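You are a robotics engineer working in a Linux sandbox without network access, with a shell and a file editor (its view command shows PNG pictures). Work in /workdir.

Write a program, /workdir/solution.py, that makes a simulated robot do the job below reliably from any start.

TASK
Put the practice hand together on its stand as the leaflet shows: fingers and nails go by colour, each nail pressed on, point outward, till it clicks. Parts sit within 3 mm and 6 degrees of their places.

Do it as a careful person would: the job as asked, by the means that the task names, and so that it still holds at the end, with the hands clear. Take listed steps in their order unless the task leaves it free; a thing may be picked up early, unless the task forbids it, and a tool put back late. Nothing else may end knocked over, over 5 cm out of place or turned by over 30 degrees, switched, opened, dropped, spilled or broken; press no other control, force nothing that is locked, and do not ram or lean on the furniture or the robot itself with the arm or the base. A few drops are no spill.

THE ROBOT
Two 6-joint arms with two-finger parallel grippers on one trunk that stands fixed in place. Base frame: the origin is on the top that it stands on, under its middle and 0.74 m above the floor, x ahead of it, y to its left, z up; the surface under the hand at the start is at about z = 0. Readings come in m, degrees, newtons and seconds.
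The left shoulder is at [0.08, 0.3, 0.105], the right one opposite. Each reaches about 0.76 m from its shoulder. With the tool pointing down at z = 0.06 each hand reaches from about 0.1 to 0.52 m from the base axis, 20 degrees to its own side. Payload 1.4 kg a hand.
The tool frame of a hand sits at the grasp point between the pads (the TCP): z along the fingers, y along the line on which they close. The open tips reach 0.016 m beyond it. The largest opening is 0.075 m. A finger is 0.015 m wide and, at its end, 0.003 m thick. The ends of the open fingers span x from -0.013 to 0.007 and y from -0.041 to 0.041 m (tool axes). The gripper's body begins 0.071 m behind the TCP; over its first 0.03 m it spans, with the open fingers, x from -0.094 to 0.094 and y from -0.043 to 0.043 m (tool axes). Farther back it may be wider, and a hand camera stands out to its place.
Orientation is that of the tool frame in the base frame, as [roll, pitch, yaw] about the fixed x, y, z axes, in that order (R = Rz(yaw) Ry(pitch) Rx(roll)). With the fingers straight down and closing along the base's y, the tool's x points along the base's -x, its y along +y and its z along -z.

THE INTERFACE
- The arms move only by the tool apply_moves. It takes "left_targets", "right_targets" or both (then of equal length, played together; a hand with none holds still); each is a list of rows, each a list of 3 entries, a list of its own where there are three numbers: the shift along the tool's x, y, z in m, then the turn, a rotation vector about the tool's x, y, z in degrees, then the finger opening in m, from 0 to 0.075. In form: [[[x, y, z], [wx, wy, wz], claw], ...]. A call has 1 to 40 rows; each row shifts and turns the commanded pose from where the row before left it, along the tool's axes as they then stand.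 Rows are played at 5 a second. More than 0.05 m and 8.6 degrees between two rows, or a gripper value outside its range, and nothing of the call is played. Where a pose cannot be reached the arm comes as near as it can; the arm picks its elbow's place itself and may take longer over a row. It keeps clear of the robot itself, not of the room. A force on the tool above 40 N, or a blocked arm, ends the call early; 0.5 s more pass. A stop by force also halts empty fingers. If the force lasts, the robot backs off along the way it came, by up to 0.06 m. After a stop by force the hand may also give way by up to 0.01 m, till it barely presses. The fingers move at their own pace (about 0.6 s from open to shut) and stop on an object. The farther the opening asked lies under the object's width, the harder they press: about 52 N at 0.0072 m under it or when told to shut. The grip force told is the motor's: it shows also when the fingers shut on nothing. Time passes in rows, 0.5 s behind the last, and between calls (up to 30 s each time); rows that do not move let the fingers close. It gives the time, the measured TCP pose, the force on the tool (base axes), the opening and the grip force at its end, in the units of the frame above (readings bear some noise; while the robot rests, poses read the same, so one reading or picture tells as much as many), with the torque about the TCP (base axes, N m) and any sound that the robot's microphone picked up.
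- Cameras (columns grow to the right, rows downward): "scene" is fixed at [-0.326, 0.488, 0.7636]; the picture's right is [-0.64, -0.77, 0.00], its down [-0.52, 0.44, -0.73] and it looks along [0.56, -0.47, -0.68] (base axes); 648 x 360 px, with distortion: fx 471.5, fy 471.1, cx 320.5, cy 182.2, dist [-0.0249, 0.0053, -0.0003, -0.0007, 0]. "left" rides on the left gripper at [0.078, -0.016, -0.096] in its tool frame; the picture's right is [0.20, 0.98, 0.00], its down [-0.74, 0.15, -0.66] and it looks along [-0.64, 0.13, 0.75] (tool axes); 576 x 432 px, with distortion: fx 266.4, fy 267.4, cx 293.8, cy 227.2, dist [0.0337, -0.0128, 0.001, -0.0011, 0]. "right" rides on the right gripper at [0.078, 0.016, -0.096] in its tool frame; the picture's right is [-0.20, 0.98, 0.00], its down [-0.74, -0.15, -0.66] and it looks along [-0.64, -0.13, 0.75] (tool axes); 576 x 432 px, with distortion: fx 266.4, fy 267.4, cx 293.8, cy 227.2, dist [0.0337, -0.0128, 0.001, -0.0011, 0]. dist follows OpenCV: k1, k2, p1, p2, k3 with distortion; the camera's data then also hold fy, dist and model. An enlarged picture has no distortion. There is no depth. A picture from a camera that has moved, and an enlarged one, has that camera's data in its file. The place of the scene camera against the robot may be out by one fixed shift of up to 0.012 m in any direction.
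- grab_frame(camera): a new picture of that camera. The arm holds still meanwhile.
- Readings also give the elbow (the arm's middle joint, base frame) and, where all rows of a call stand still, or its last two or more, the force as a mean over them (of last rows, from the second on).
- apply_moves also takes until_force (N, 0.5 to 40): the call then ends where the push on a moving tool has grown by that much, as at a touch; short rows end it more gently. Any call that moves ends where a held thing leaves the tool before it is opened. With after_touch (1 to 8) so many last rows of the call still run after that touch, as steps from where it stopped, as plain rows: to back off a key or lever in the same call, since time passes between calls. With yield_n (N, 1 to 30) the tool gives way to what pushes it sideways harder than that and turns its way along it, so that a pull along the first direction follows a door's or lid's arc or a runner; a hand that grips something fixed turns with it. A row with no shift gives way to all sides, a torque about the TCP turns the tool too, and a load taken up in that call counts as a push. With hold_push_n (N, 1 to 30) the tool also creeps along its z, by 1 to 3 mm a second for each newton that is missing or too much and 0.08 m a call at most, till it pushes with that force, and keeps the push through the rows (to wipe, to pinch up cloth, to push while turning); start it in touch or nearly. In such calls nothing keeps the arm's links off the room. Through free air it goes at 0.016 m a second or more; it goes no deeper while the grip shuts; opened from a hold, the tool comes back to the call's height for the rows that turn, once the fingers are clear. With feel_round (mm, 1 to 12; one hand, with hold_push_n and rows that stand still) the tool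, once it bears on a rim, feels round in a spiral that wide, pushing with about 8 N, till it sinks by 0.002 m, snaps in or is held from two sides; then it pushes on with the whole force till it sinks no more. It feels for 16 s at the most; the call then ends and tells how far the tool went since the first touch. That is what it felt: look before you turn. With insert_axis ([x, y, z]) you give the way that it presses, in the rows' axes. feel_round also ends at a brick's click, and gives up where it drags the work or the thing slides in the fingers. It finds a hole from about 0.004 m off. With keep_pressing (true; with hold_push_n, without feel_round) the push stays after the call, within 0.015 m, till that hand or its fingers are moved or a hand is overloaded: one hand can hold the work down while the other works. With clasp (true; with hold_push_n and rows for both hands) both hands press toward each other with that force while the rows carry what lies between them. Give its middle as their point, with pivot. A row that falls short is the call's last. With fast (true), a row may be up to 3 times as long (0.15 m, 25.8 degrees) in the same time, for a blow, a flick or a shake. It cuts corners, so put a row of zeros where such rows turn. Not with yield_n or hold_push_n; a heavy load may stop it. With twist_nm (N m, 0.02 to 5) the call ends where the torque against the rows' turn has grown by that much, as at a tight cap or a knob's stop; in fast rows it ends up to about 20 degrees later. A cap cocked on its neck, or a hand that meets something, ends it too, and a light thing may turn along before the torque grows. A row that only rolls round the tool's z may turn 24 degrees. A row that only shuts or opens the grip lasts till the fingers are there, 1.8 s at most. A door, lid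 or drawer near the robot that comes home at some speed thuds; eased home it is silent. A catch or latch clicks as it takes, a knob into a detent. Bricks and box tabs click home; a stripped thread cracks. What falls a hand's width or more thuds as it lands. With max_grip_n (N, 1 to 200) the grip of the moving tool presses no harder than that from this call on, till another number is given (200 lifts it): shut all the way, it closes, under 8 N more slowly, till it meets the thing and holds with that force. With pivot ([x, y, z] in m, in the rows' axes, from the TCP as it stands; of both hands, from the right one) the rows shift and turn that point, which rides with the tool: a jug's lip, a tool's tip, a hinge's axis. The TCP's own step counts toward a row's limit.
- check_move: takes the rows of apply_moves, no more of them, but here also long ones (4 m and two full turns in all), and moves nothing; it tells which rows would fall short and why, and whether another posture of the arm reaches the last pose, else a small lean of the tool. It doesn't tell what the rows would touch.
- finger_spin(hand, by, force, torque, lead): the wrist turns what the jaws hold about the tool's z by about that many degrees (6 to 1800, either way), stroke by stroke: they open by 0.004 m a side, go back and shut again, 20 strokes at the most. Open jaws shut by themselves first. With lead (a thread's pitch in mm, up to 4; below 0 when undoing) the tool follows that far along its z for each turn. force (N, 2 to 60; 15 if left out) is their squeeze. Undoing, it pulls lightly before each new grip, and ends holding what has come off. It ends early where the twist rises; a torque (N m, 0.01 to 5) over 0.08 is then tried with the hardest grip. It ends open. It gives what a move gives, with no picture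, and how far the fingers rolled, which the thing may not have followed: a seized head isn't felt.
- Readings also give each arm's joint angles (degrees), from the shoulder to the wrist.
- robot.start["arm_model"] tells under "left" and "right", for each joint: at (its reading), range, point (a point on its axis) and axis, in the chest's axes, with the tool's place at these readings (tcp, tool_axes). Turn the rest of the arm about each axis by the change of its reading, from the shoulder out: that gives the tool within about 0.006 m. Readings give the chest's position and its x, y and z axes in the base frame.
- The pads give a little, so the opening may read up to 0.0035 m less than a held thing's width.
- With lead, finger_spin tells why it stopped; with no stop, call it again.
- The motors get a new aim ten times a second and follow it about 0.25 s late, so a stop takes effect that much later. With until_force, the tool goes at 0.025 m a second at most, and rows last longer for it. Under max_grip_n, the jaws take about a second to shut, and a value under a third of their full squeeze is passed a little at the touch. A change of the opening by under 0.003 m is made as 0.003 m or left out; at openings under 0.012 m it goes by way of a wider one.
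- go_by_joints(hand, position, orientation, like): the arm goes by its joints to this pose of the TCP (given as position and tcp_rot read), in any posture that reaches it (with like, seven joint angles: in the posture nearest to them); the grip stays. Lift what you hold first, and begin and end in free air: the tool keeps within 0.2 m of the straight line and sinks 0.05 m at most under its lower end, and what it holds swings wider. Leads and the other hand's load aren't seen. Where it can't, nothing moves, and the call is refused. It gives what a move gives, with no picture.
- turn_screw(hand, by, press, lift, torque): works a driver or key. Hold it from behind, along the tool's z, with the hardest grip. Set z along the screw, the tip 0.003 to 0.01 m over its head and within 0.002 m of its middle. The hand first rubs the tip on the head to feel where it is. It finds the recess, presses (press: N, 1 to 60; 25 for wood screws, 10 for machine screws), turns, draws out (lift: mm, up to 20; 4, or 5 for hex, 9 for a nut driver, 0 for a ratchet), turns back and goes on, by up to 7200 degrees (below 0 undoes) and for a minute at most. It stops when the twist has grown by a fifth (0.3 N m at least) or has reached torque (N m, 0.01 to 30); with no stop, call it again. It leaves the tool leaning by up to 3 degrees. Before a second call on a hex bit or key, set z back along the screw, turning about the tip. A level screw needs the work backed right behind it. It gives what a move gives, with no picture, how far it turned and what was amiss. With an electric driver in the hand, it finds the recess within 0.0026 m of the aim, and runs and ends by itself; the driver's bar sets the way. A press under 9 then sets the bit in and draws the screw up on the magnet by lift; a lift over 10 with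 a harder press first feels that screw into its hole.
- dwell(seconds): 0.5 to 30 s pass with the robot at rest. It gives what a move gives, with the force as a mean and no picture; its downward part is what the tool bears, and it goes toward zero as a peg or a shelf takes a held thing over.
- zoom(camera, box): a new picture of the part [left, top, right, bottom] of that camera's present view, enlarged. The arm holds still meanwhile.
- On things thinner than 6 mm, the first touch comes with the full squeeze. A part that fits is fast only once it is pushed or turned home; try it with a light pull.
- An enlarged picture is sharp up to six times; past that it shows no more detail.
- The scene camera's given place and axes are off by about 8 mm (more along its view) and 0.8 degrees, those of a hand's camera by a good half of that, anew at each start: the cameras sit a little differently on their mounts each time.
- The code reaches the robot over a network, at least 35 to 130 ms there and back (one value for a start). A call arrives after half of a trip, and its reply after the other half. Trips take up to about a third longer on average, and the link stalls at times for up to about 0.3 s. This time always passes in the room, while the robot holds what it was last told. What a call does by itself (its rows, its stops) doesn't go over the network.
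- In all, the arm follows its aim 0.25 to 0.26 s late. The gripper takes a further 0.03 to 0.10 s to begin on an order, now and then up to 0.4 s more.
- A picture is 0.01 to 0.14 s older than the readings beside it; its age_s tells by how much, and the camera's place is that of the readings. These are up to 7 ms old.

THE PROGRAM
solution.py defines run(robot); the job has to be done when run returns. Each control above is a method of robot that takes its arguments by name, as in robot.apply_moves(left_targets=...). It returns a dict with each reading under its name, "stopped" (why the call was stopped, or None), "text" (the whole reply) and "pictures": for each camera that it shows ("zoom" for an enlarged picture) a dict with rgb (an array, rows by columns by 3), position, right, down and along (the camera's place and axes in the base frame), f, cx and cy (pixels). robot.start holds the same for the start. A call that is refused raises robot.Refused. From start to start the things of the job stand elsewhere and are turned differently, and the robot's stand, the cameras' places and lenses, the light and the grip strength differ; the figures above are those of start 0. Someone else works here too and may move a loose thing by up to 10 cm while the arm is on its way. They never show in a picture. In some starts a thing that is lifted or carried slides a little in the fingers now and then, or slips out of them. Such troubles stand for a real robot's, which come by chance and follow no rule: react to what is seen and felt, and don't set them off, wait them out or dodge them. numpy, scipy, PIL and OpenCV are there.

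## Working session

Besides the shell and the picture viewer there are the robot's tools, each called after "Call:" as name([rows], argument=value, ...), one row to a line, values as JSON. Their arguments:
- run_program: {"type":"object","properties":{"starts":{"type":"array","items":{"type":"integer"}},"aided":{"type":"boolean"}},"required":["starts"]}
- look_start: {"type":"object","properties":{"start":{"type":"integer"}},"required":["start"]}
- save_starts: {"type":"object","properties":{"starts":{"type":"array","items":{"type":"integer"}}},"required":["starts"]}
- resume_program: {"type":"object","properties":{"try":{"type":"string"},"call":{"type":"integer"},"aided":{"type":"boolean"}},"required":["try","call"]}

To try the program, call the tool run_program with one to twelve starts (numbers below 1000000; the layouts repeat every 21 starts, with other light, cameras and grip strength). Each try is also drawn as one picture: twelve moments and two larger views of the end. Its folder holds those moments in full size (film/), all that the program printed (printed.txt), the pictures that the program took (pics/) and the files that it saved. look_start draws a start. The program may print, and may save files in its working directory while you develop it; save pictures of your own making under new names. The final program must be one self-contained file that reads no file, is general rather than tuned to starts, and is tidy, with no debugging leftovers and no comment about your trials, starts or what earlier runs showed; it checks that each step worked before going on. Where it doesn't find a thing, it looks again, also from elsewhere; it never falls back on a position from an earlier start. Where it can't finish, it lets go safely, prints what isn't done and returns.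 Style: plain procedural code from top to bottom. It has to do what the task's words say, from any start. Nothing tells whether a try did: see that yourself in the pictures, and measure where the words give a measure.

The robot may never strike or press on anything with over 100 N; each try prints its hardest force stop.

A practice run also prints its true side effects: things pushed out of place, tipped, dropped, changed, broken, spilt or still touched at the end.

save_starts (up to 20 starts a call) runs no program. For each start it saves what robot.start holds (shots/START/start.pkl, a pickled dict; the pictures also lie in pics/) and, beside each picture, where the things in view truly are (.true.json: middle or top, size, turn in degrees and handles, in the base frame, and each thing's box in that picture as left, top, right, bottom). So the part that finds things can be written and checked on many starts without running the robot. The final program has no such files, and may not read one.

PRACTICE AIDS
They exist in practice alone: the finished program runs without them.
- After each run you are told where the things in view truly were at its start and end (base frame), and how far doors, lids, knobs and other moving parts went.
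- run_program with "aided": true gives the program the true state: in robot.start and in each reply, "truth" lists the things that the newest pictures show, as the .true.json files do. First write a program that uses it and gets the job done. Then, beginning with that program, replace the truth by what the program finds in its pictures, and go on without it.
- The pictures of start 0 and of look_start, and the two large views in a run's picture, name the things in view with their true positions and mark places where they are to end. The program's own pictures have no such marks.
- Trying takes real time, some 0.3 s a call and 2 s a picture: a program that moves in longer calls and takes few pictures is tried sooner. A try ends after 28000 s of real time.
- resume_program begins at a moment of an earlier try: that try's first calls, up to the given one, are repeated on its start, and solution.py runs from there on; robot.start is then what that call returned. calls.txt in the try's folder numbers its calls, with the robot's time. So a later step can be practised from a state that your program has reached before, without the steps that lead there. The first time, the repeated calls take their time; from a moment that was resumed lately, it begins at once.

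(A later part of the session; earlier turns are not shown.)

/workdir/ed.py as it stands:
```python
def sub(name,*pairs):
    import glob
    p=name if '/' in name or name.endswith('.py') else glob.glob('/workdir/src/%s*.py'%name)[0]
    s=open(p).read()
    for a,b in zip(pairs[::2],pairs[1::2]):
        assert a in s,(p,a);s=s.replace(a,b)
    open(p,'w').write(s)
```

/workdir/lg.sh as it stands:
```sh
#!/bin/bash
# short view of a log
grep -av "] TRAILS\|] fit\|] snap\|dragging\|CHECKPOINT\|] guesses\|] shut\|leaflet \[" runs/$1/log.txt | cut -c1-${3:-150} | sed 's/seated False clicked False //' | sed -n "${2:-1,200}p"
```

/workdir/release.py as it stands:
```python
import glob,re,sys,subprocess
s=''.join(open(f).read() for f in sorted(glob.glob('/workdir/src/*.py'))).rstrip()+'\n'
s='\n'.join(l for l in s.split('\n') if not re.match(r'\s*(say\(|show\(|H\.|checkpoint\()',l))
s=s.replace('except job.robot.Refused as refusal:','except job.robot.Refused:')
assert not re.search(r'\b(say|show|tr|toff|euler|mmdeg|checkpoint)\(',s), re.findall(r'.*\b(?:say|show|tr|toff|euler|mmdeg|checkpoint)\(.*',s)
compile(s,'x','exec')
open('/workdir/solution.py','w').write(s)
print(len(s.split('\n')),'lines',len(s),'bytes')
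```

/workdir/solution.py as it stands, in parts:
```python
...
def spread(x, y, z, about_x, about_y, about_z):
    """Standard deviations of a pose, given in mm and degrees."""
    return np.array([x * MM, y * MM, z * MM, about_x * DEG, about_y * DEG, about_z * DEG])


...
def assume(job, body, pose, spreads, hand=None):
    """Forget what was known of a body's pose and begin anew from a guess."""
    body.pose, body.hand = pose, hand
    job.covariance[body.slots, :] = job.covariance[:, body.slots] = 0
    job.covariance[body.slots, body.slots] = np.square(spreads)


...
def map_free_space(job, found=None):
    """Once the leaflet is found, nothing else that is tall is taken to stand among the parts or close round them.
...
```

```bash
cd /workdir && grep -ah "examine .* finger True" runs/07[0-4]_*/log.txt runs/06[0-9]_*/log.txt 2>/dev/null | awk '{s=$6; print s}' | sort -n | awk '{a[NR]=$1} END{print NR; for(i=1;i<=20;i++) printf "%s ", a[int(NR*i/20)]; print ""}'; grep -a "examine .* finger True" runs/07[0-4]_*/log.txt runs/06[0-9]_*/log.txt | awk '$6<0.53' | cut -c6-170 | head -50; echo; grep -a "glimpse.* False None" runs/07[0-4]_*/log.txt | awk '$5>0.85 || ($4+0>0.85)' | cut -c6-120 | awk -F: '!s[$1 substr($2,index($2,"glimpse"),22)]++' | head -30
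```

```text
416
0.30 0.34 0.44 0.52 0.58 0.61 0.64 0.66 0.68 0.70 0.72 0.74 0.76 0.77 0.79 0.80 0.81 0.82 0.84 0.87 
070_start568/log.txt:[1450] examine purple finger True 0.44 lead 0.44 [545.2 -52.8  12.1 -22.5   0.5   0.5] T [555. -26.  20.] yaw -23 tilt 0
072_start2138/log.txt:[740] examine red finger True 0.49 lead 0.07 [ 670.  -361.8   10.5  -24.3   -3.6  -87.7] T [ 673. -339.    9.] yaw 66 tilt 90
072_start2180/log.txt:[657] examine red finger True 0.51 lead 0.09 [ 693.5 -389.9   10.9  -12.2   -3.7  -87.8] T [ 689. -368.    9.] yaw 78 tilt 90
074_start576/log.txt:[420] examine green finger True 0.52 lead 0.03 [-51.1  64.8   9.1  -4.6   5.5  90.1] T [-41. 104.   8.] yaw -92 tilt 90
074_start578/log.txt:[407] examine green finger True 0.39 lead 0.22 [ 224.7 -279.7    0.6  154.4    0.4    0.9] T [ 208. -314.    8.] yaw 154 tilt 0
074_start579/log.txt:[1558] examine green finger True 0.47 lead 0.47 [285.6 -60.1  13.8 -98.8  -0.1  22.9] T [328. -66.  20.] yaw -99 tilt 0
074_start579/log.txt:[1575] examine green finger True 0.51 lead 0.51 [ 291.   -49.9    1.3 -105.2    3.9    8.9] T [328. -66.  20.] yaw -99 tilt 0
074_start579/log.txt:[1600] examine green finger True 0.52 lead 0.52 [ 291.8  -48.2    1.8 -104.3    4.    25.6] T [328. -66.  20.] yaw -99 tilt 0
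074_start579/log.txt:[1627] examine green finger True 0.38 lead 0.38 [ 289.2  -55.7   12.4 -100.7    1.5   34. ] T [328. -66.  20.] yaw -99 tilt 0
074_start579/log.txt:[1689] examine green finger True 0.38 lead 0.04 [271.4 103.2  14.6  85.   -2.9 179.5] T [233. 107.   8.] yaw 85 tilt 0
074_start579/log.txt:[1757] examine green finger True 0.33 lead 0.10 [252.6  71.6  -0.3  -4.8   0.1   0.9] T [259. 112.   8.] yaw -5 tilt 0
074_start581/log.txt:[609] examine purple finger True 0.51 lead 0.17 [356.2  89.9   0.5 173.5  -0.6   5. ] T [353.  62.   8.] yaw 174 tilt 0
074_start584/log.txt:[1093] examine purple finger True 0.52 lead 0.52 [ 363.5 -168.2   12.1  107.1    5.4    2.1] T [ 337. -176.   20.] yaw 103 tilt 0
060_start1057/log.txt:[1291] examine green finger True 0.50 lead 0.50 [476.3 -31.7  13.6   3.4   0.2   0.7] T [476.   6.  20.] yaw 2 tilt 0
060_start1057/log.txt:[1391] examine blue finger True 0.52 lead 0.52 [498.3 -32.9  13.2 -10.6   4.5  -0.2] T [508.  -1.  20.] yaw -14 tilt 0
063_start1066/log.txt:[1600] examine purple finger True 0.48 lead 0.09 [566.   37.8  11.8 147.1   4.9   0.9] T [547.  10.  20.] yaw -31 tilt 0
063_start1066/log.txt:[1723] examine purple finger True 0.36 lead 0.33 [536.3 -14.7  13.4 -20.1   2.1  -1. ] T [547.  10.  20.] yaw -31 tilt 0
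063_start1066/log.txt:[1986] examine purple finger True 0.26 lead 0.01 [556.4  44.5  21.8 151.7  -1.  -91.8] T [546.   9.  20.] yaw -31 tilt 0
063_start1066/log.txt:[2047] examine purple finger True 0.30 lead 0.09 [ 234.2  165.2   14.3 -136.9   -2.1  179.5] T [253. 144.   8.] yaw -137 tilt 0
063_start1066/log.txt:[2106] examine purple finger True 0.34 lead 0.09 [277.8 172.6  15.5 -91.8  -1.2 173.9] T [306. 170.   8.] yaw -92 tilt 0
063_start1066/log.txt:[2133] examine purple finger True 0.44 lead 0.11 [285.4 151.7  16.5 -87.2  -2.3 179.2] T [314. 151.   8.] yaw -87 tilt 0
063_start1066/log.txt:[2163] examine purple finger True 0.33 lead 0.19 [ 293.    99.7   15.2  -82.6   -0.7 -177.2] T [321. 103.   8.] yaw -82 tilt 0
063_start1066/log.txt:[2196] examine purple finger True 0.33 lead 0.17 [ 234.9   88.5   15.7 -103.3   -2.2  177.9] T [262.  81.   8.] yaw -104 tilt 0
063_start1066/log.txt:[2252] examine purple finger True 0.36 lead 0.02 [ 220.4   32.    15.  -119.    -1.6  179.3] T [245.  18.   8.] yaw -119 tilt 0
063_start1066/log.txt:[2312] examine purple finger True 0.28 lead 0.07 [233.1  11.8  15.2 -93.3  -1.  172.7] T [260.   8.   8.] yaw -95 tilt 0
063_start1066/log.txt:[2346] examine purple finger True 0.29 lead 0.03 [ 247.5  -97.8   16.4 -158.5   -1.1  177.4] T [ 257. -125.    8.] yaw -159 tilt 0
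063_start1066/log.txt:[2388] examine purple finger True 0.40 lead 0.05 [275.3  41.4  16.6  59.9   2.4 175.6] T [252.  56.   8.] yaw 57 tilt 0
063_start1066/log.txt:[2552] examine purple finger True 0.29 lead 0.13 [334.7 -10.5  16.2 -35.9  -2.3 179.3] T [351.  10.   8.] yaw -36 tilt 0
063_start1066/log.txt:[2614] examine purple finger True 0.33 lead 0.15 [ 253.3   36.3   15.3  -82.4   -2.5 -179.6] T [280.  39.   8.] yaw -82 tilt 0
063_start1066/log.txt:[2647] examine purple finger True 0.32 lead 0.12 [ 250.7   65.1   14.9 -177.5   -0.6  179.4] T [251.  36.   8.] yaw -177 tilt 0
063_start1066/log.txt:[2695] examine purple finger True 0.16 lead 0.07 [ 228.9   69.6   15.9 -126.6   -5.1  179.3] T [250.  52.   8.] yaw -127 tilt 0
063_start1066/log.txt:[2737] examine purple finger True 0.32 lead 0.13 [ 223.5   68.2   15.6  -65.8   -0.4 -178.2] T [249.  79.   8.] yaw -66 tilt 0
063_start1066/log.txt:[2778] examine purple finger True 0.36 lead 0.18 [ 190.4  108.1   16.3 -157.4   -1.7  177.5] T [200.  80.   8.] yaw -158 tilt 0
063_start1066/log.txt:[2824] examine purple finger True 0.37 lead 0.07 [ 192.9   95.4   14.8 -157.8    1.6  177.9] T [202.  67.   8.] yaw -160 tilt 0
063_start1066/log.txt:[2891] examine purple finger True 0.29 lead 0.17 [148.4 126.1  15.2 145.8  -1.1 176.8] T [131. 102.   8.] yaw 145 tilt 0
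063_start1066/log.txt:[2924] examine purple finger True 0.17 lead 0.03 [ 204.3  171.1   16.3  127.9   -3.2 -178.1] T [182. 152.   8.] yaw 127 tilt 0
063_start1066/log.txt:[2963] examine purple finger True 0.31 lead 0.12 [ 185.8  170.9   15.2 -147.    -1.4  179. ] T [201. 145.   8.] yaw -148 tilt 0
063_start1066/log.txt:[3015] examine purple finger True 0.29 lead 0.09 [215.4 158.1  15.4 148.3  -0.8 179.6] T [199. 133.   8.] yaw 148 tilt 0
063_start1066/log.txt:[3060] examine purple finger True 0.25 lead 0.05 [229.7 202.9  15.2 121.4   0.4 177.8] T [204. 187.   8.] yaw 120 tilt 0
063_start1066/log.txt:[3108] examine purple finger True 0.44 lead 0.25 [ 248.2  207.9   17.2 -136.9   -1.1  178.3] T [267. 184.   8.] yaw -138 tilt 0
063_start1066/log.txt:[3168] examine purple finger True 0.32 lead 0.13 [297.2 238.   16.3 -96.9  -1.9 176.1] T [326. 232.   8.] yaw -98 tilt 0
063_start1066/log.txt:[3203] examine purple finger True 0.44 lead 0.13 [ 323.3  250.3   17.4 -117.8   -2.1  179.6] T [350. 234.   8.] yaw -118 tilt 0
063_start1066/log.txt:[3240] examine purple finger True 0.34 lead 0.13 [ 308.3  258.8   15.6 -150.8   -2.5  179.5] T [323. 232.   8.] yaw -151 tilt 0
063_start1066/log.txt:[3279] examine purple finger True 0.30 lead 0.06 [ 298.7  241.8   15.6  -68.1   -1.9 -179.5] T [326. 251.   8.] yaw -68 tilt 0
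063_start1066/log.txt:[3342] examine purple finger True 0.28 lead 0.05 [ 236.9  237.9   15.8 -142.1   -2.   178.5] T [255. 214.   8.] yaw -143 tilt 0
063_start1066/log.txt:[3377] examine purple finger True 0.30 lead 0.11 [ 257.8  204.1   15.2 -104.6   -2.3  175.6] T [286. 195.   8.] yaw -105 tilt 0
063_start1066/log.txt:[3418] examine purple finger True 0.33 lead 0.13 [ 261.3  157.8   15.5 -110.1   -1.1  177.5] T [289. 146.   8.] yaw -111 tilt 0
063_start1066/log.txt:[3481] examine purple finger True 0.33 lead 0.13 [ 247.8  149.4   14.4   52.1   -1.5 -176.7] T [225. 165.   8.] yaw 52 tilt 0
063_start1066/log.txt:[3545] examine purple finger True 0.33 lead 0.11 [278.3 171.6  15.6 -69.5  -1.5 176.8] T [305. 179.   8.] yaw -70 tilt 0
063_start1066/log.txt:[3583] examine purple finger True 0.44 lead 0.24 [ 273.4  137.     6.9 -168.7   -0.2 -103.2] T [283. 108.   8.] yaw -169 tilt 0

070_start551/log.txt:[70] glimpse red nail 1.00 False None [709.2 331.8   5.9 148.2 -24.    0. ]
070_start551/log.txt:[98] glimpse leaflet 0.58 False None [178.9 115.8   0.  141.5   0.    0. ]
070_start567/log.txt:[73] glimpse red nail 0.91 False None [762.3   2.3   5.9  74.4 -24.    0. ]
070_start569/log.txt:[49] glimpse red nail 0.96 False None [ 272.8 -351.3    5.9 -160.4  -24.    -0. ]
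070_start571/log.txt:[95] glimpse stand 0.55 False None [-138.7  -57.7    0.    91.4    0.     0. ]
071_start2138/log.txt:[377] glimpse red nail 0.92 False None [596.5 411.9   5.9 168.2 -24.    0. ]
071_start2138/log.txt:[377] glimpse purple nail 0.96 False None [650.1 240.4   5.9 133.9 -24.    0. ]
071_start563/log.txt:[64] glimpse stand 0.48 False None [  -6.8 -252.9    0.   -34.3    0.     0. ]
072_start563/log.txt:[108] glimpse yellow nail 0.87 False None [679.  -31.    5.9 102.  -24.   -0. ]
073_start2222/log.txt:[24] glimpse leaflet 0.59 False None [551.2 -79.6   0.  133.6   0.    0. ]
074_start576/log.txt:[20] glimpse palm 0.60 False None [473.5 346.7   0.  118.8   0.    0. ]
074_start576/log.txt:[64] glimpse yellow nail 0.98 False None [ 79.8 -22.1   5.9 147.5 -24.    0. ]
074_start579/log.txt:[21] glimpse blue finger 1.00 False None [  42.8 -191.7    0.    -3.2    0.     0. ]
074_start580/log.txt:[107] glimpse yellow nail 0.86 False None [365.1 367.2   5.9 166.  -24.    0. ]
```

```bash
cd /workdir && cat pre.sh; ./lg.sh 074_start579 1,1200 170 | awk -F'[][]' '$2>=1515 && $2<=1670' | head -60
```

```text
#!/bin/bash
# pre.sh run start from to [width]
grep -av "guessed\|renewed\|glimpse\|survey\| force \|stops so\|CHECK\|peek${6:+\|$6}" runs/$1_start$2/log.txt | awk -F'[][]' -v a=$3 -v b=$4 '$2>=a && $2<=b' | sed 's/seated False clicked False//; s/advance \([a-z ]*\) \[.*\] *T/adv T/; s/  */ /g; s/\[ /[/g; s/ \]/]/g; s/\(\.[0-9][0-9]\)[0-9]*/\1/g; s/\(fit [0-9]*\) [a-z]* \([a-z ]* m[^ ]* n[^ ]* s[^ ]*\).*/\1 \2/; s/; the commanded.*//; s/STOPPED stopped in//' | cut -c1-${5:-120} | uniq
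[1515] step 22 False [ 4.7 -1.8  4.4 -1.2 -0.6  0.2] TRUE off [ 1.4 -3.5  6.8  3. ] tilt 2
[1516]  force 13.0 [ 0.5 -1.3 -2. ]
[1517]  force 26 [-0.3 -2.1 -4.5]
[1519] step 26 False [ 5.7 -1.7  3.9 -0.7 -0.5  0.2] TRUE off [ 2.4 -3.4  6.8  3. ] tilt 1
[1519] pressed 0 0.5 False [ 5.7 -1.7  3.9 -0.7 -0.5  0.2] TRUE off [ 2.4 -3.4  6.8  3. ] tilt 1
[1522] review green nail [ 2.7 -1.1  3.1 -2.6 -0.1  2.6] TRUE off [ 2.4 -3.4  6.8  3. ] tilt 0
[1522] advance green nail [ 2.  -0.6  2.8 -2.2  0.2  3.2] seated True clicked False T [363. -74.  28.] yaw -96 tilt 0
[1522] press_home right [   0.    -2.    21.8   90.     0.  -178.5]
[1531]  force 2 [ 0.2 -0.4 -0.6]
[1532]  force 5 [ 0.5 -0.5 -0.8]
[1533]  force 10 [ 0.5 -1.  -1.9]
[1534]  force 15 [ 0.3 -1.  -2.6]
[1535]  force 20 [ 0.6 -1.5 -3.3]
[1536]  force 24 [ 0.2 -2.2 -4. ]
[1537]  force 28 [-1.2 -4.  -5.7]
[1538]  force 32 [-2.1 -5.2 -9.9]
[1539]  force 35 [ -1.9  -5.4 -10.6]
[1551] examine green nail True 3.30 lead 0.41 [362.  -78.1  26.1 -96.5   0.2  -1.7] T [363. -77.  28.] yaw -96 tilt 0
[1551] guessed 238 m0.96 n43
[1558] examine green finger True 0.47 lead 0.47 [285.6 -60.1  13.8 -98.8  -0.1  22.9] T [328. -66.  20.] yaw -99 tilt 0
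[1558] guessed 242 m0.75 n88
[1558] slot True 0.21 4 9
[1563] examine palm True 0.61 lead 0.61 [226.2 -61.5  12.2 -97.8  -0.6  -0.2] T [225. -53.  23.] yaw -98 tilt 0
[1563] guessed 247 m0.93 n89
[1568] examine stand True 0.87 lead 0.14 [265.3 -60.   -0.  -99.   -0.1  -0. ] T [267. -59.  15.] yaw -99 tilt 0
[1568] guessed 254 m0.99 n91
[1572] examine palm True 0.60 lead 0.60 [225.4 -61.1  12.4 -98.   -0.4   0.2] T [225. -53.  23.] yaw -98 tilt 0
[1572] guessed 255 m0.97 n109
[1575] examine green finger True 0.51 lead 0.51 [ 291.   -49.9    1.3 -105.2    3.9    8.9] T [328. -66.  20.] yaw -99 tilt 0
[1575] guessed 256 m0.85 n72
[1575] slot True 0.21 4 9
[1575] advance green finger [-11.9   3.8 -10.6   5.3   9.6 -11.7] T [328. -66.  20.] yaw -99 tilt 0
[1575] pinch right merit 0.4 opening 33 [  -1.6   64.4   21.4   88.4  -10.3 -176.2] [[ 0.  62.6 12.1]]
[1596] SETBACK the green finger is not where it was
[1600] examine green finger True 0.52 lead 0.52 [ 291.8  -48.2    1.8 -104.3    4.    25.6] T [328. -66.  20.] yaw -99 tilt 0
[1600] guessed 263 m0.87 n82
[1600] slot True 0.21 4 9
[1600] advance green finger [-13.6   3.5  -9.7   6.7  27.3  -9.5] T [328. -66.  20.] yaw -99 tilt 0
[1600] pinch right merit -0.7 opening 27 [  -4.6   62.1   19.8  -99.7   28.  -179.4] [[ 0.  62.6 11.4]]
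[1623] SETBACK the green finger is not where it was
[1627] examine green finger True 0.38 lead 0.38 [ 289.2  -55.7   12.4 -100.7    1.5   34. ] T [328. -66.  20.] yaw -99 tilt 0
[1627] guessed 270 m0.84 n87
[1627] slot True 0.21 3 9
[1627] advance green finger [-5.7  0.5  0.4  4.2 35.7 -6.6] T [328. -66.  20.] yaw -99 tilt 0
[1627] pick right [  -4.4   49.7   20.3   90.   -16.  -153. ] cost 2.6
[1644] deliver [  -4.9   48.7   22.9   90.4  -14.3 -153. ] seat inf rest 1.8 [271.  95.   0.   0.]
[1667] examine green finger False 0.37 lead 0.12 [271.1  98.4   5.7  81.1  -4.3  -0. ] T [233. 107.   8.] yaw 85 tilt 0
[1667] guessed 281 m0.51 n60
[1667] slot True 0.21 8 8
```

```bash
cd /workdir && python3 - <<'E'
from ed import sub
sub('75','''                map_free_space(job, body)
    if score > 0.4 and body.parent:''','''                map_free_space(job, body)
        elif body.kind == "finger" and score > 0.9:
            assume(job, body, pose, spread(10, 10, 3, 3, 3, 10))
            body.likeness = score
    if score > 0.4 and body.parent:''')
E
python3 release.py && cp solution.py release_8.py && rm -rf src_075 && cp -r src src_075 && diff cand_8.py solution.py; grep -n "truth\|open(\|pickle\|imwrite\|\.save(" solution.py; sed -n 1,40p solution.py
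```

```text
2802 lines 139336 bytes
1625a1626,1628
>         elif body.kind == "finger" and score > 0.9:
>             assume(job, body, pose, spread(10, 10, 3, 3, 3, 10))
>             body.likeness = score
"""Put the practice hand together on its stand: palm, then fingers, then nails.

Poses are 4x4 matrices in metres. One Kalman filter holds the arms' joint errors, the
cameras' mounts and the poses of all things; every picture of a known shape refines it.
"""
from types import SimpleNamespace as Record

import cv2
import numpy as np
from scipy.interpolate import PchipInterpolator
from scipy.linalg import block_diag
from scipy.ndimage import grey_dilation
from scipy.spatial import ConvexHull
from scipy.spatial.transform import Rotation

MM = 0.001
DEG = np.pi / 180
X, Y, Z = 0, 1, 2
UP = np.array([0.0, 0.0, 1.0])


class Setback(Exception):
    """A step did not go as planned. The job looks again and goes on from what it finds."""


# ---------------------------------------------------------------- geometry

def shift(x=0.0, y=0.0, z=0.0):
    x, y, z = np.broadcast_arrays(x, y, z)
    pose = np.tile(np.eye(4), x.shape + (1, 1))
    pose[..., :3, 3] = np.stack([x, y, z], -1)
    return pose


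def spin(axis, angle):
    angle = np.asarray(angle, float)
    pose = np.tile(np.eye(4), angle.shape + (1, 1))
    a, b = (axis + 1) % 3, (axis + 2) % 3
    pose[..., a, a] = pose[..., b, b] = np.cos(angle)
    pose[..., b, a] = np.sin(angle)
```

Call:
run_program(starts=[585,586,587,588,589,590,591,592,597,600,601,605])

```text
start 585: the program ran to its end; ended at 2743 s after 1752 calls; force stops 0; side effects: none; picture: runs/075_start585/film.png
truly, at the start (base frame, m): hand stand middle [0.318, -0.087, 0.015], turned 89.0 degrees; practice palm middle [0.252, 0.239, 0.011], turned -69.0 degrees; red ball thumb middle [0.071, -0.464, 0.008], turned -111.0 degrees; yellow ball finger middle [0.256, -0.292, 0.008], turned 108.0 degrees; green ball finger middle [0.225, -0.578, 0.008], turned 163.0 degrees; blue ball finger middle [0.151, -0.243, 0.008], turned 83.0 degrees; purple ball finger middle [0.241, -0.365, 0.008], turned -144.0 degrees; red almond nail middle [0.343, -0.309, 0.02], turned 90.0 degrees; yellow almond nail middle [0.278, -0.516, 0.006], turned 35.0 degrees; green almond nail middle [0.423, -0.256, 0.006], turned 153.0 degrees; blue almond nail middle [0.467, -0.333, 0.006], turned -179.0 degrees; purple almond nail middle [0.434, -0.434, 0.006], turned -117.0 degrees; tip holder middle [0.347, -0.355, 0.01], turned 90.0 degrees; leaflet middle [0.589, -0.052, 0.133], turned -85.0 degrees
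truly, at the end (base frame, m): hand stand middle [0.318, -0.087, 0.015], turned 89.0 degrees; practice palm middle [0.36, -0.086, 0.023], turned 89.0 degrees; red ball thumb middle [0.338, -0.147, 0.02], turned 149.0 degrees; yellow ball finger middle [0.269, -0.122, 0.02], turned 111.0 degrees; green ball finger middle [0.257, -0.089, 0.02], turned 93.0 degrees; blue ball finger middle [0.264, -0.057, 0.02], turned 75.0 degrees; purple ball finger middle [0.287, -0.03, 0.02], turned 57.0 degrees; red almond nail middle [0.325, -0.167, 0.022], turned 149.0 degrees; yellow almond nail middle [0.237, -0.134, 0.022], turned 110.0 degrees; green almond nail middle [0.218, -0.091, 0.023], turned 94.0 degrees; blue almond nail middle [0.23, -0.048, 0.022], turned 75.0 degrees; purple almond nail middle [0.264, -0.015, 0.023], turned 56.0 degrees
Setback after 1310 s: the purple finger is not where it was.
Setback after 1457 s: the purple finger is not where it was.
Setback after 1517 s: the purple finger is not where it was.
Setback after 1669 s: the purple finger is not where it was.
Setback after 1695 s: the purple finger is not where it was.
Setback after 1723 s: the purple finger is not where it was.
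Setback after 1983 s: the purple finger is not where it was.
Setback after 2012 s: the purple finger is not where it was.
Setback after 2029 s: the purple finger is not where it was.
Setback after 2169 s: the purple finger is not where it was.
Setback after 2276 s: the purple finger is not where it was.
Setback after 2311 s: the purple finger is not where it was.
Setback after 2328 s: the purple finger is not where it was.
Setback after 2364 s: the purple finger is not where it was.
The hand is together.

start 586: the program ran to its end; ended at 3660 s after 2938 calls; force stops 0; side effects: none; picture: runs/075_start586/film.png
truly, at the start (base frame, m): hand stand middle [0.288, 0.171, 0.015], turned 88.0 degrees; practice palm middle [0.299, 0.395, 0.011], turned 114.0 degrees; red ball thumb middle [0.144, -0.15, 0.008], turned -74.0 degrees; yellow ball finger middle [0.303, -0.005, 0.008], turned -71.0 degrees; green ball finger middle [0.264, -0.318, 0.008], turned 0.0 degrees; blue ball finger middle [0.172, -0.007, 0.008], turned 72.0 degrees; purple ball finger middle [0.237, -0.184, 0.008], turned 124.0 degrees; red almond nail middle [0.266, -0.104, 0.006], turned 94.0 degrees; yellow almond nail middle [0.358, -0.319, 0.006], turned 8.0 degrees; green almond nail middle [0.343, -0.063, 0.02], turned 90.0 degrees; blue almond nail middle [0.418, -0.084, 0.006], turned -7.0 degrees; purple almond nail middle [0.245, -0.238, 0.006], turned 53.0 degrees; tip holder middle [0.347, -0.155, 0.01], turned 90.0 degrees; leaflet middle [0.598, 0.039, 0.133], turned -77.0 degrees; tall glass middle [0.69, -0.449, 0.075], turned -90.0 degrees; art brush middle [0.705, -0.435, 0.125], turned 5.0 degrees
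truly, at the end (base frame, m): hand stand middle [0.288, 0.171, 0.015], turned 88.0 degrees; practice palm middle [0.33, 0.17, 0.023], turned 87.0 degrees; red ball thumb middle [0.307, 0.111, 0.02], turned 149.0 degrees; yellow ball finger middle [0.238, 0.136, 0.02], turned 111.0 degrees; green ball finger middle [0.227, 0.169, 0.02], turned -86.0 degrees; blue ball finger middle [0.235, 0.202, 0.02], turned 75.0 degrees; purple ball finger middle [0.26, 0.229, 0.02], turned 55.0 degrees; red almond nail middle [0.295, 0.09, 0.023], turned 149.0 degrees; green almond nail middle [0.244, 0.009, 0.006], turned 59.0 degrees; blue almond nail middle [0.201, 0.211, 0.022], turned 75.0 degrees; purple almond nail middle [0.237, 0.244, 0.022], turned 57.0 degrees
Setback after 354 s: the green finger slipped out of the jaws.
Setback after 872 s: the green finger is not where it was.
Setback after 1088 s: the green finger is nowhere to be seen.
Setback after 1252 s: the green finger did not go in.
Setback after 1391 s: the green finger did not go in.
Setback after 1593 s: something is in the way of the right hand.
Setback after 1719 s: the green finger did not go in.
Setback after 1778 s: something is in the way of the right hand.
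Setback after 1922 s: the green finger did not go in.
Setback after 2101 s: the green finger did not go in.
Setback after 2510 s: the green finger is nowhere to be seen.
Setback after 2634 s: the green finger is nowhere to be seen.
Setback after 2741 s: the green finger is nowhere to be seen.
Setback after 2845 s: the green finger is nowhere to be seen.
Setback after 2984 s: the green finger is nowhere to be seen.
Setback after 3104 s: the green finger is nowhere to be seen.
Setback after 3249 s: the green finger is nowhere to be seen.
Setback after 3420 s: the green finger is nowhere to be seen.
Setback after 3536 s: the green finger is nowhere to be seen.
Setback after 3632 s: the green finger is nowhere to be seen.
Not in place: green finger, green nail.

start 587: the program ran to its end; ended at 1314 s after 964 calls; force stops 0; side effects: none; picture: runs/075_start587/film.png
truly, at the start (base frame, m): hand stand middle [0.323, -0.007, 0.015], turned 90.0 degrees; practice palm middle [0.327, 0.226, 0.011], turned 9.0 degrees; red ball thumb middle [0.429, -0.23, 0.008], turned 6.0 degrees; yellow ball finger middle [0.132, -0.167, 0.008], turned 166.0 degrees; green ball finger middle [0.207, -0.424, 0.008], turned -59.0 degrees; blue ball finger middle [0.126, -0.044, 0.008], turned 177.0 degrees; purple ball finger middle [0.224, -0.272, 0.008], turned 109.0 degrees; red almond nail middle [0.281, -0.179, 0.006], turned 110.0 degrees; yellow almond nail middle [0.209, -0.341, 0.006], turned 135.0 degrees; green almond nail middle [0.348, -0.144, 0.006], turned -30.0 degrees; blue almond nail middle [0.24, -0.191, 0.006], turned -75.0 degrees; purple almond nail middle [0.287, -0.246, 0.006], turned 22.0 degrees; tip holder middle [0.35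, -0.272, 0.01], turned 90.0 degrees; leaflet middle [0.6, -0.039, 0.133], turned -91.0 degrees; tall glass middle [0.69, -0.549, 0.075], turned -90.0 degrees; art brush middle [0.712, -0.545, 0.126], turned 8.0 degrees
truly, at the end (base frame, m): hand stand middle [0.324, -0.007, 0.015], turned 90.0 degrees; practice palm middle [0.366, -0.007, 0.023], turned 89.0 degrees; red ball thumb middle [0.345, -0.068, 0.02], turned 152.0 degrees; yellow ball finger middle [0.274, -0.045, 0.02], turned 113.0 degrees; green ball finger middle [0.262, -0.012, 0.02], turned 95.0 degrees; blue ball finger middle [0.27, 0.023, 0.02], turned 75.0 degrees; purple ball finger middle [0.292, 0.049, 0.02], turned 57.0 degrees; red almond nail middle [0.334, -0.089, 0.023], turned 150.0 degrees; yellow almond nail middle [0.243, -0.058, 0.022], turned 112.0 degrees; green almond nail middle [0.223, -0.015, 0.023], turned 94.0 degrees; blue almond nail middle [0.236, 0.032, 0.023], turned 75.0 degrees; purple almond nail middle [0.269, 0.064, 0.022], turned 57.0 degrees
Setback after 156 s: something is in the way of the left hand.
Setback after 353 s: the yellow finger is not where it was.
Setback after 747 s: the jaws missed the yellow nail.
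The hand is together.

start 588: the program ran to its end; ended at 2327 s after 1845 calls; force stops 0; side effects: none; picture: runs/075_start588/film.png
truly, at the start (base frame, m): hand stand middle [0.361, 0.152, 0.015], turned -92.0 degrees; practice palm middle [0.232, 0.361, 0.011], turned -76.0 degrees; yellow ball finger middle [0.155, -0.029, 0.008], turned -75.0 degrees; green ball finger middle [0.227, -0.212, 0.008], turned -52.0 degrees; blue ball finger middle [0.256, 0.008, 0.008], turned 85.0 degrees; purple ball finger middle [0.096, -0.099, 0.008], turned 86.0 degrees; yellow almond nail middle [0.446, -0.213, 0.006], turned 86.0 degrees; blue almond nail middle [0.491, -0.132, 0.006], turned -138.0 degrees; purple almond nail middle [0.398, -0.103, 0.006], turned 114.0 degrees; tip holder middle [0.347, -0.105, 0.01], turned 90.0 degrees; leaflet middle [0.628, 0.22, 0.133], turned -86.0 degrees; tall glass middle [0.69, -0.399, 0.075], turned -90.0 degrees; art brush middle [0.705, -0.385, 0.125], turned 5.0 degrees; art brush middle [0.697, -0.418, 0.126], turned -72.0 degrees; art brush middle [0.712, -0.395, 0.126], turned 8.0 degrees; art brush middle [0.707, -0.412, 0.126], turned -40.0 degrees
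truly, at the end (base frame, m): hand stand middle [0.361, 0.152, 0.015], turned -92.0 degrees; practice palm middle [0.318, 0.153, 0.023], turned -91.0 degrees; red ball thumb middle [0.339, 0.214, 0.02], turned -28.0 degrees; yellow ball finger middle [0.409, 0.19, 0.02], turned -67.0 degrees; green ball finger middle [0.423, 0.156, 0.02], turned -88.0 degrees; blue ball finger middle [0.415, 0.124, 0.02], turned -103.0 degrees; purple ball finger middle [0.392, 0.098, 0.02], turned -122.0 degrees; red almond nail middle [0.35, 0.235, 0.023], turned -28.0 degrees; purple almond nail middle [0.414, 0.083, 0.022], turned -123.0 degrees
Setback after 240 s: the palm slipped out of the jaws.
Setback after 290 s: the left arm stopped short.
Setback after 350 s: the yellow finger is not where it was.
Setback after 812 s: the yellow nail slipped out of the jaws.
Setback after 1130 s: the green finger is not where it was.
Setback after 1190 s: the green nail slipped out of the jaws.
Setback after 1340 s: the green finger is not where it was.
Setback after 1444 s: the green finger is not where it was.
Setback after 1547 s: the green finger is not where it was.
Setback after 1669 s: the green finger is not where it was.
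Setback after 1680 s: the green nail slipped out of the jaws.
The hand is together.

start 589: the program ran to its end; ended at 1487 s after 752 calls; force stops 0; side effects: none; picture: runs/075_start589/film.png
truly, at the start (base frame, m): hand stand middle [0.508, -0.066, 0.015], turned 9.0 degrees; practice palm middle [0.712, 0.081, 0.011], turned -6.0 degrees; red ball thumb middle [0.04, 0.122, 0.008], turned -101.0 degrees; yellow ball finger middle [0.3, 0.124, 0.008], turned 8.0 degrees; green ball finger middle [0.092, -0.014, 0.008], turned -22.0 degrees; blue ball finger middle [0.352, 0.148, 0.008], turned 15.0 degrees; purple ball finger middle [0.226, 0.085, 0.008], turned 3.0 degrees; red almond nail middle [0.336, 0.011, 0.006], turned -155.0 degrees; yellow almond nail middle [0.176, 0.032, 0.006], turned 51.0 degrees; green almond nail middle [0.377, 0.07, 0.006], turned 52.0 degrees; blue almond nail middle [0.277, -0.236, 0.006], turned 4.0 degrees; purple almond nail middle [0.203, -0.147, 0.006], turned 79.0 degrees; leaflet middle [0.58, -0.344, 0.133], turned 175.0 degrees; tip holder middle [0.245, -0.047, 0.01], turned 0.0 degrees
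truly, at the end (base frame, m): hand stand middle [0.508, -0.066, 0.015], turned 9.0 degrees; practice palm middle [0.35, 0.086, 0.021], turned -167.0 degrees; red ball thumb middle [0.04, 0.122, 0.008], turned -101.0 degrees; yellow ball finger middle [0.301, 0.126, 0.008], turned 5.0 degrees; green ball finger middle [0.092, -0.014, 0.008], turned -22.0 degrees; blue ball finger middle [0.411, 0.137, 0.008], turned 24.0 degrees; purple ball finger middle [0.226, 0.085, 0.008], turned 3.0 degrees; red almond nail middle [0.224, 0.145, 0.005], turned -176.0 degrees; yellow almond nail middle [0.176, 0.032, 0.006], turned 51.0 degrees; green almond nail middle [0.382, 0.071, 0.006], turned 48.0 degrees; blue almond nail middle [0.277, -0.236, 0.006], turned 4.0 degrees; purple almond nail middle [0.203, -0.147, 0.006], turned 79.0 degrees; leaflet middle [0.58, -0.344, 0.133], turned 175.0 degrees
Setback after 239 s: the palm slipped out of the jaws.
Setback after 581 s: the palm is nowhere to be seen.
Setback after 918 s: the palm is nowhere to be seen.
Setback after 1183 s: the palm is nowhere to be seen.
Setback after 1480 s: the palm is nowhere to be seen.
Not in place: palm, red finger, yellow finger, green finger, blue finger, purple finger, red nail, yellow nail, green nail, blue nail, purple nail.

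start 590: the program ran to its end; ended at 1560 s after 1254 calls; force stops 0; side effects: none; picture: runs/075_start590/film.png
truly, at the start (base frame, m): hand stand middle [0.494, -0.021, 0.015], turned -3.0 degrees; practice palm middle [0.744, -0.133, 0.011], turned 49.0 degrees; red ball thumb middle [0.187, 0.056, 0.008], turned -98.0 degrees; yellow ball finger middle [0.297, 0.069, 0.008], turned 108.0 degrees; green ball finger middle [0.135, 0.162, 0.008], turned 3.0 degrees; blue ball finger middle [0.415, 0.202, 0.008], turned 62.0 degrees; purple ball finger middle [0.211, 0.197, 0.008], turned 159.0 degrees; red almond nail middle [0.29, 0.0, 0.006], turned -93.0 degrees; green almond nail middle [0.346, -0.074, 0.02], turned -4.0 degrees; purple almond nail middle [0.236, -0.015, 0.006], turned -154.0 degrees; leaflet middle [0.446, -0.352, 0.133], turned -178.0 degrees; tip holder middle [0.254, -0.072, 0.01], turned -4.0 degrees
truly, at the end (base frame, m): hand stand middle [0.494, -0.021, 0.015], turned -3.0 degrees; practice palm middle [0.493, -0.064, 0.023], turned -1.0 degrees; red ball thumb middle [0.432, -0.043, 0.02], turned 62.0 degrees; yellow ball finger middle [0.458, 0.027, 0.02], turned 21.0 degrees; green ball finger middle [0.49, 0.04, 0.02], turned 2.0 degrees; blue ball finger middle [0.524, 0.032, 0.02], turned -14.0 degrees; purple ball finger middle [0.55, 0.009, 0.02], turned -35.0 degrees; red almond nail middle [0.411, -0.031, 0.023], turned 59.0 degrees; yellow almond nail middle [0.445, 0.06, 0.022], turned 22.0 degrees; green almond nail middle [0.489, 0.079, 0.023], turned 2.0 degrees; blue almond nail middle [0.532, 0.066, 0.022], turned -15.0 degrees; purple almond nail middle [0.566, 0.031,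 0.023], turned -32.0 degrees; leaflet middle [0.446, -0.352, 0.133], turned -178.0 degrees
Setback after 255 s: the palm slipped out of the jaws.
Setback after 441 s: the yellow finger is not where it was.
Setback after 1152 s: the blue nail slipped out of the jaws.
The hand is together.

start 591: the program ran to its end; ended at 1224 s after 980 calls; force stops 0; side effects: none; picture: runs/075_start591/film.png
truly, at the start (base frame, m): hand stand middle [0.34, -0.091, 0.015], turned 91.0 degrees; practice palm middle [0.126, 0.129, 0.011], turned -6.0 degrees; red ball thumb middle [0.333, -0.534, 0.008], turned 134.0 degrees; yellow ball finger middle [0.261, -0.27, 0.008], turned 26.0 degrees; green ball finger middle [0.157, -0.534, 0.008], turned -19.0 degrees; blue ball finger middle [0.169, -0.258, 0.008], turned 102.0 degrees; purple ball finger middle [0.244, -0.429, 0.008], turned 14.0 degrees; red almond nail middle [0.472, -0.32, 0.006], turned 30.0 degrees; yellow almond nail middle [0.461, -0.372, 0.006], turned -22.0 degrees; green almond nail middle [0.487, -0.264, 0.006], turned 7.0 degrees; purple almond nail middle [0.295, -0.445, 0.006], turned 51.0 degrees; tip holder middle [0.347, -0.355, 0.01], turned 90.0 degrees; leaflet middle [0.609, 0.003, 0.133], turned -89.0 degrees
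truly, at the end (base frame, m): hand stand middle [0.34, -0.091, 0.015], turned 91.0 degrees; practice palm middle [0.383, -0.09, 0.023], turned 91.0 degrees; blue ball finger middle [0.286, -0.063, 0.02], turned 77.0 degrees; purple ball finger middle [0.308, -0.035, 0.02], turned 56.0 degrees; blue almond nail middle [0.252, -0.055, 0.023], turned 78.0 degrees; purple almond nail middle [0.285, -0.02, 0.022], turned 58.0 degrees; tip holder middle [0.347, -0.355, 0.01], turned 90.0 degrees
Setback after 409 s: something is in the way of the right hand.
Setback after 422 s: something is in the way of the right hand.
Setback after 446 s: the blue finger slipped out of the jaws.
Setback after 527 s: the purple finger slipped out of the jaws.
The hand is together.

start 592: the program ran to its end; ended at 3067 s after 1846 calls; force stops 1, the hardest at 40 N; side effects: none; picture: runs/075_start592/film.png
truly, at the start (base frame, m): hand stand middle [0.511, 0.015, 0.015], turned 4.0 degrees; practice palm middle [0.752, 0.102, 0.011], turned -128.0 degrees; red ball thumb middle [0.159, -0.105, 0.008], turned 89.0 degrees; yellow ball finger middle [0.281, 0.048, 0.008], turned -6.0 degrees; green ball finger middle [0.081, 0.156, 0.008], turned 78.0 degrees; blue ball finger middle [0.346, 0.066, 0.008], turned 9.0 degrees; purple ball finger middle [0.198, 0.046, 0.008], turned -91.0 degrees; red almond nail middle [0.275, -0.052, 0.012], turned -36.0 degrees; yellow almond nail middle [0.09, 0.078, 0.006], turned 5.0 degrees; green almond nail middle [0.326, -0.104, 0.006], turned 92.0 degrees; blue almond nail middle [0.229, -0.143, 0.006], turned 173.0 degrees; purple almond nail middle [0.136, 0.026, 0.006], turned 14.0 degrees; leaflet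 middle [0.552, -0.259, 0.133], turned -176.0 degrees; tip holder middle [0.245, -0.047, 0.01], turned 0.0 degrees; art brush middle [-0.035, -0.405, 0.125], turned -85.0 degrees; art brush middle [-0.045, -0.412, 0.126], turned -82.0 degrees
truly, at the end (base frame, m): hand stand middle [0.511, 0.015, 0.015], turned 4.0 degrees; practice palm middle [0.515, -0.028, 0.023], turned 4.0 degrees; red ball thumb middle [0.453, -0.012, 0.02], turned 67.0 degrees; yellow ball finger middle [0.47, 0.06, 0.02], turned 27.0 degrees; green ball finger middle [0.5, 0.076, 0.02], turned 10.0 degrees; blue ball finger middle [0.535, 0.071, 0.02], turned -9.0 degrees; purple ball finger middle [0.564, 0.051, 0.02], turned -27.0 degrees; red almond nail middle [0.431, -0.003, 0.023], turned 67.0 degrees; yellow almond nail middle [0.455, 0.091, 0.023], turned 29.0 degrees; green almond nail middle [0.493, 0.114, 0.022], turned 10.0 degrees; blue almond nail middle [0.54, 0.106, 0.022], turned -9.0 degrees; purple almond nail middle [0.765, 0.078, 0.006], turned -46.0 degrees; leaflet middle [0.552, -0.259, 0.133], turned -176.0 degrees
tback after 2982 s: the purple nail is out of reach.
Setback after 2982 s: the purple nail is out of reach.
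Setback after 2982 s: the purple nail is out of reach.
Setback after 2982 s: the purple nail is out of reach.
Setback after 2982 s: the purple nail is out of reach.
Setback after 3030 s: the purple nail is out of reach.
Setback after 3030 s: the purple nail is out of reach.
Setback after 3030 s: the purple nail is out of reach.
Setback after 3030 s: the purple nail is out of reach.
Setback after 3030 s: the purple nail is out of reach.
Setback after 3030 s: the purple nail is out of reach.
Setback after 3030 s: the purple nail is out of reach.
Setback after 3030 s: the purple nail is out of reach.
Setback after 3030 s: the purple nail is out of reach.
Setback after 3030 s: the purple nail is out of reach.
Setback after 3030 s: the purple nail is out of reach.
Setback after 3030 s: the purple nail is out of reach.
Setback after 3030 s: the purple nail is out of reach.
Setback after 3030 s: the purple nail is out of reach.
Setback after 3030 s: the purple nail is out of reach.
Setback after 3030 s: the purple nail is out of reach.
Setback after 3030 s: the purple nail is out of reach.
Setback after 3030 s: the purple nail is out of reach.
Setback after 3030 s: the purple nail is out of reach.
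Setback after 3030 s: the purple nail is out of reach.
Setback after 3030 s: the purple nail is out of reach.
Setback after 3030 s: the purple nail is out of reach.
Setback after 3030 s: the purple nail is out of reach.
Setback after 3030 s: the purple nail is out of reach.
Setback after 3030 s: the purple nail is out of reach.
Setback after 3030 s: the purple nail is out of reach.
Setback after 3030 s: the purple nail is out of reach.
Setback after 3030 s: the purple nail is out of reach.
Setback after 3030 s: the purple nail is out of reach.
Setback after 3030 s: the purple nail is out of reach.
Setback after 3030 s: the purple nail is out of reach.
Setback after 3030 s: the purple nail is out of reach.
Setback after 3030 s: the purple nail is out of reach.
Setback after 3030 s: the purple nail is out of reach.
Setback after 3030 s: the purple nail is out of reach.
Setback after 3030 s: the purple nail is out of reach.
Setback after 3030 s: the purple nail is out of reach.
Setback after 3030 s: the purple nail is out of reach.
Setback after 3030 s: the purple nail is out of reach.
Setback after 3030 s: the purple nail is out of reach.
Not in place: purple nail.

start 597: the program ran to its end; ended at 1055 s after 787 calls; force stops 0; side effects: none; picture: runs/075_start597/film.png
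truly, at the start (base frame, m): hand stand middle [0.376, 0.197, 0.015], turned 40.0 degrees; practice palm middle [0.533, 0.365, 0.011], turned -67.0 degrees; red ball thumb middle [0.08, -0.123, 0.008], turned -158.0 degrees; yellow ball finger middle [0.164, 0.122, 0.008], turned 44.0 degrees; green ball finger middle [-0.026, 0.116, 0.008], turned -40.0 degrees; blue ball finger middle [0.189, 0.165, 0.008], turned 42.0 degrees; purple ball finger middle [0.138, 0.042, 0.008], turned 50.0 degrees; yellow almond nail middle [0.081, -0.021, 0.006], turned 156.0 degrees; blue almond nail middle [0.313, -0.044, 0.006], turned 12.0 degrees; purple almond nail middle [0.346, -0.078, 0.006], turned 20.0 degrees; art brush middle [0.262, -0.452, 0.125], turned -40.0 degrees; art brush middle [0.259, -0.465, 0.126], turned -37.0 degrees; tall glass middle [0.242, -0.452, 0.075], turned -135.0 degrees; art brush middle [0.244, -0.473, 0.126], turned -85.0 degrees; art brush middle [0.232, -0.47, 0.126], turned -117.0 degrees; tip holder middle [0.206, -0.001, 0.01], turned 45.0 degrees
truly, at the end (base frame, m): hand stand middle [0.376, 0.197, 0.015], turned 40.0 degrees; practice palm middle [0.404, 0.165, 0.023], turned 40.0 degrees; yellow ball finger middle [0.317, 0.211, 0.02], turned 62.0 degrees; green ball finger middle [0.333, 0.242, 0.02], turned 44.0 degrees; blue ball finger middle [0.363, 0.258, 0.02], turned 27.0 degrees; purple ball finger middle [0.399, 0.257, 0.02], turned 7.0 degrees; red almond nail middle [0.32, 0.136, 0.023], turned 103.0 degrees; yellow almond nail middle [0.286, 0.227, 0.022], turned 62.0 degrees; green almond nail middle [0.306, 0.27, 0.023], turned 44.0 degrees; blue almond nail middle [0.347, 0.289, 0.022], turned 27.0 degrees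; purple almond nail middle [0.395, 0.284, 0.022], turned 5.0 degrees; art brush middle [0.259, -0.465, 0.126], turned -37.0 degrees; art brush middle [0.244, -0.473, 0.126], turned -85.0 degrees; art brush middle [0.232, -0.47, 0.126], turned -117.0 degrees; tall glass middle [0.242, -0.452, 0.075], turned -135.0 degrees
Setback after 369 s: the left arm finds no free way.
Setback after 380 s: the left arm finds no free way.
The hand is together.

start 600: the program ran to its end; ended at 1241 s after 948 calls; force stops 0; side effects: none; picture: runs/075_start600/film.png
truly, at the start (base frame, m): hand stand middle [0.252, -0.058, 0.015], turned -101.0 degrees; practice palm middle [0.297, 0.169, 0.011], turned -118.0 degrees; red ball thumb middle [0.142, -0.277, 0.008], turned -2.0 degrees; yellow ball finger middle [0.232, -0.304, 0.008], turned 82.0 degrees; green ball finger middle [0.321, -0.567, 0.008], turned 66.0 degrees; blue ball finger middle [0.049, -0.148, 0.008], turned -4.0 degrees; purple ball finger middle [0.264, -0.36, 0.008], turned 98.0 degrees; red almond nail middle [0.304, -0.312, 0.006], turned 31.0 degrees; yellow almond nail middle [0.226, -0.429, 0.006], turned 79.0 degrees; green almond nail middle [0.371, -0.229, 0.006], turned 144.0 degrees; blue almond nail middle [0.399, -0.364, 0.005], turned 153.0 degrees; purple almond nail middle [0.375, -0.424, 0.02], turned 101.0 degrees; tip holder middle [0.369, -0.378, 0.01], turned 101.0 degrees; leaflet middle [0.609, -0.062, 0.133], turned -85.0 degrees
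truly, at the end (base frame, m): hand stand middle [0.252, -0.058, 0.015], turned -101.0 degrees; practice palm middle [0.21, -0.051, 0.023], turned -100.0 degrees; red ball thumb middle [0.241, 0.005, 0.02], turned -38.0 degrees; yellow ball finger middle [0.307, -0.031, 0.02], turned -80.0 degrees; green ball finger middle [0.313, -0.066, 0.02], turned -97.0 degrees; blue ball finger middle [0.3, -0.095, 0.02], turned -113.0 degrees; purple ball finger middle [0.274, -0.118, 0.02], turned -133.0 degrees; green almond nail middle [0.352, -0.07, 0.022], turned -97.0 degrees; blue almond nail middle [0.333, -0.109, 0.022], turned -113.0 degrees; purple almond nail middle [0.294, -0.137, 0.023], turned -133.0 degrees; tip holder middle [0.369, -0.378, 0.01], turned 101.0 degrees
Setback after 284 s: the right arm stopped short.
Setback after 1034 s: the blue nail is not where it was.
The hand is together.

start 601: the program ran to its end; ended at 1224 s after 928 calls; force stops 0; side effects: none; picture: runs/075_start601/film.png
truly, at the start (base frame, m): hand stand middle [0.364, -0.204, 0.015], turned 133.0 degrees; practice palm middle [0.218, 0.024, 0.011], turned 67.0 degrees; red ball thumb middle [0.679, -0.539, 0.008], turned 129.0 degrees; yellow ball finger middle [0.395, -0.441, 0.008], turned 111.0 degrees; green ball finger middle [0.569, -0.578, 0.008], turned -88.0 degrees; blue ball finger middle [0.271, -0.399, 0.008], turned 113.0 degrees; purple ball finger middle [0.464, -0.508, 0.008], turned -136.0 degrees; red almond nail middle [0.469, -0.395, 0.006], turned -51.0 degrees; yellow almond nail middle [0.616, -0.529, 0.006], turned -162.0 degrees; green almond nail middle [0.541, -0.232, 0.006], turned -8.0 degrees; blue almond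 nail middle [0.494, -0.454, 0.006], turned 35.0 degrees; purple almond nail middle [0.547, -0.431, 0.006], turned 168.0 degrees; leaflet middle [0.484, 0.039, 0.133], turned -46.0 degrees
truly, at the end (base frame, m): hand stand middle [0.364, -0.203, 0.015], turned 133.0 degrees; practice palm middle [0.394, -0.174, 0.023], turned 134.0 degrees; red ball thumb middle [0.422, -0.231, 0.02], turned -164.0 degrees; yellow ball finger middle [0.353, -0.263, 0.02], turned 155.0 degrees; green ball finger middle [0.323, -0.249, 0.02], turned 138.0 degrees; blue ball finger middle [0.306, -0.221, 0.02], turned 121.0 degrees; purple ball finger middle [0.303, -0.186, 0.02], turned 102.0 degrees; red almond nail middle [0.429, -0.255, 0.023], turned -162.0 degrees; yellow almond nail middle [0.339, -0.295, 0.023], turned 158.0 degrees; green almond nail middle [0.298, -0.278, 0.022], turned 139.0 degrees; blue almond nail middle [0.275, -0.239, 0.022], turned 121.0 degrees; purple almond nail middle [0.276, -0.191, 0.022], turned 101.0 degrees
Setback after 220 s: the right arm was held up.
Setback after 247 s: the red finger slipped out of the jaws.
Setback after 999 s: the jaws missed the purple nail.
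The hand is together.

start 605: the program ran to its end; ended at 1238 s after 1007 calls; force stops 0; side effects: none; picture: runs/075_start605/film.png
truly, at the start (base frame, m): hand stand middle [0.398, -0.196, 0.015], turned 134.0 degrees; practice palm middle [0.243, -0.004, 0.011], turned -39.0 degrees; red ball thumb middle [0.53, -0.506, 0.008], turned 168.0 degrees; yellow ball finger middle [0.313, -0.398, 0.008], turned 168.0 degrees; green ball finger middle [0.484, -0.632, 0.008], turned 143.0 degrees; blue ball finger middle [0.357, -0.492, 0.008], turned 47.0 degrees; purple ball finger middle [0.438, -0.459, 0.008], turned 156.0 degrees; red almond nail middle [0.532, -0.329, 0.02], turned 135.0 degrees; yellow almond nail middle [0.718, -0.337, 0.006], turned 110.0 degrees; green almond nail middle [0.484, -0.392, 0.006], turned 169.0 degrees; blue almond nail middle [0.599, -0.219, 0.006], turned -139.0 degrees; purple almond nail middle [0.564, -0.445, 0.006], turned -130.0 degrees; leaflet middle [0.556, 0.057, 0.133], turned -44.0 degrees; cotton bud pot middle [0.065, 0.631, 0.048], turned -45.0 degrees
truly, at the end (base frame, m): hand stand middle [0.399, -0.196, 0.015], turned 134.0 degrees; practice palm middle [0.429, -0.165, 0.023], turned 134.0 degrees; red ball thumb middle [0.456, -0.222, 0.02], turned -164.0 degrees; yellow ball finger middle [0.389, -0.255, 0.02], turned 157.0 degrees; green ball finger middle [0.357, -0.241, 0.02], turned 138.0 degrees; blue ball finger middle [0.339, -0.21, 0.02], turned 120.0 degrees; purple ball finger middle [0.337, -0.176, 0.02], turned 100.0 degrees; red almond nail middle [0.463, -0.245, 0.022], turned -164.0 degrees; yellow almond nail middle [0.375, -0.286, 0.022],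 turned 154.0 degrees; green almond nail middle [0.332, -0.27, 0.023], turned 139.0 degrees; blue almond nail middle [0.309, -0.228, 0.022], turned 120.0 degrees; purple almond nail middle [0.31, -0.181, 0.021], turned 101.0 degrees
The hand is together.
```

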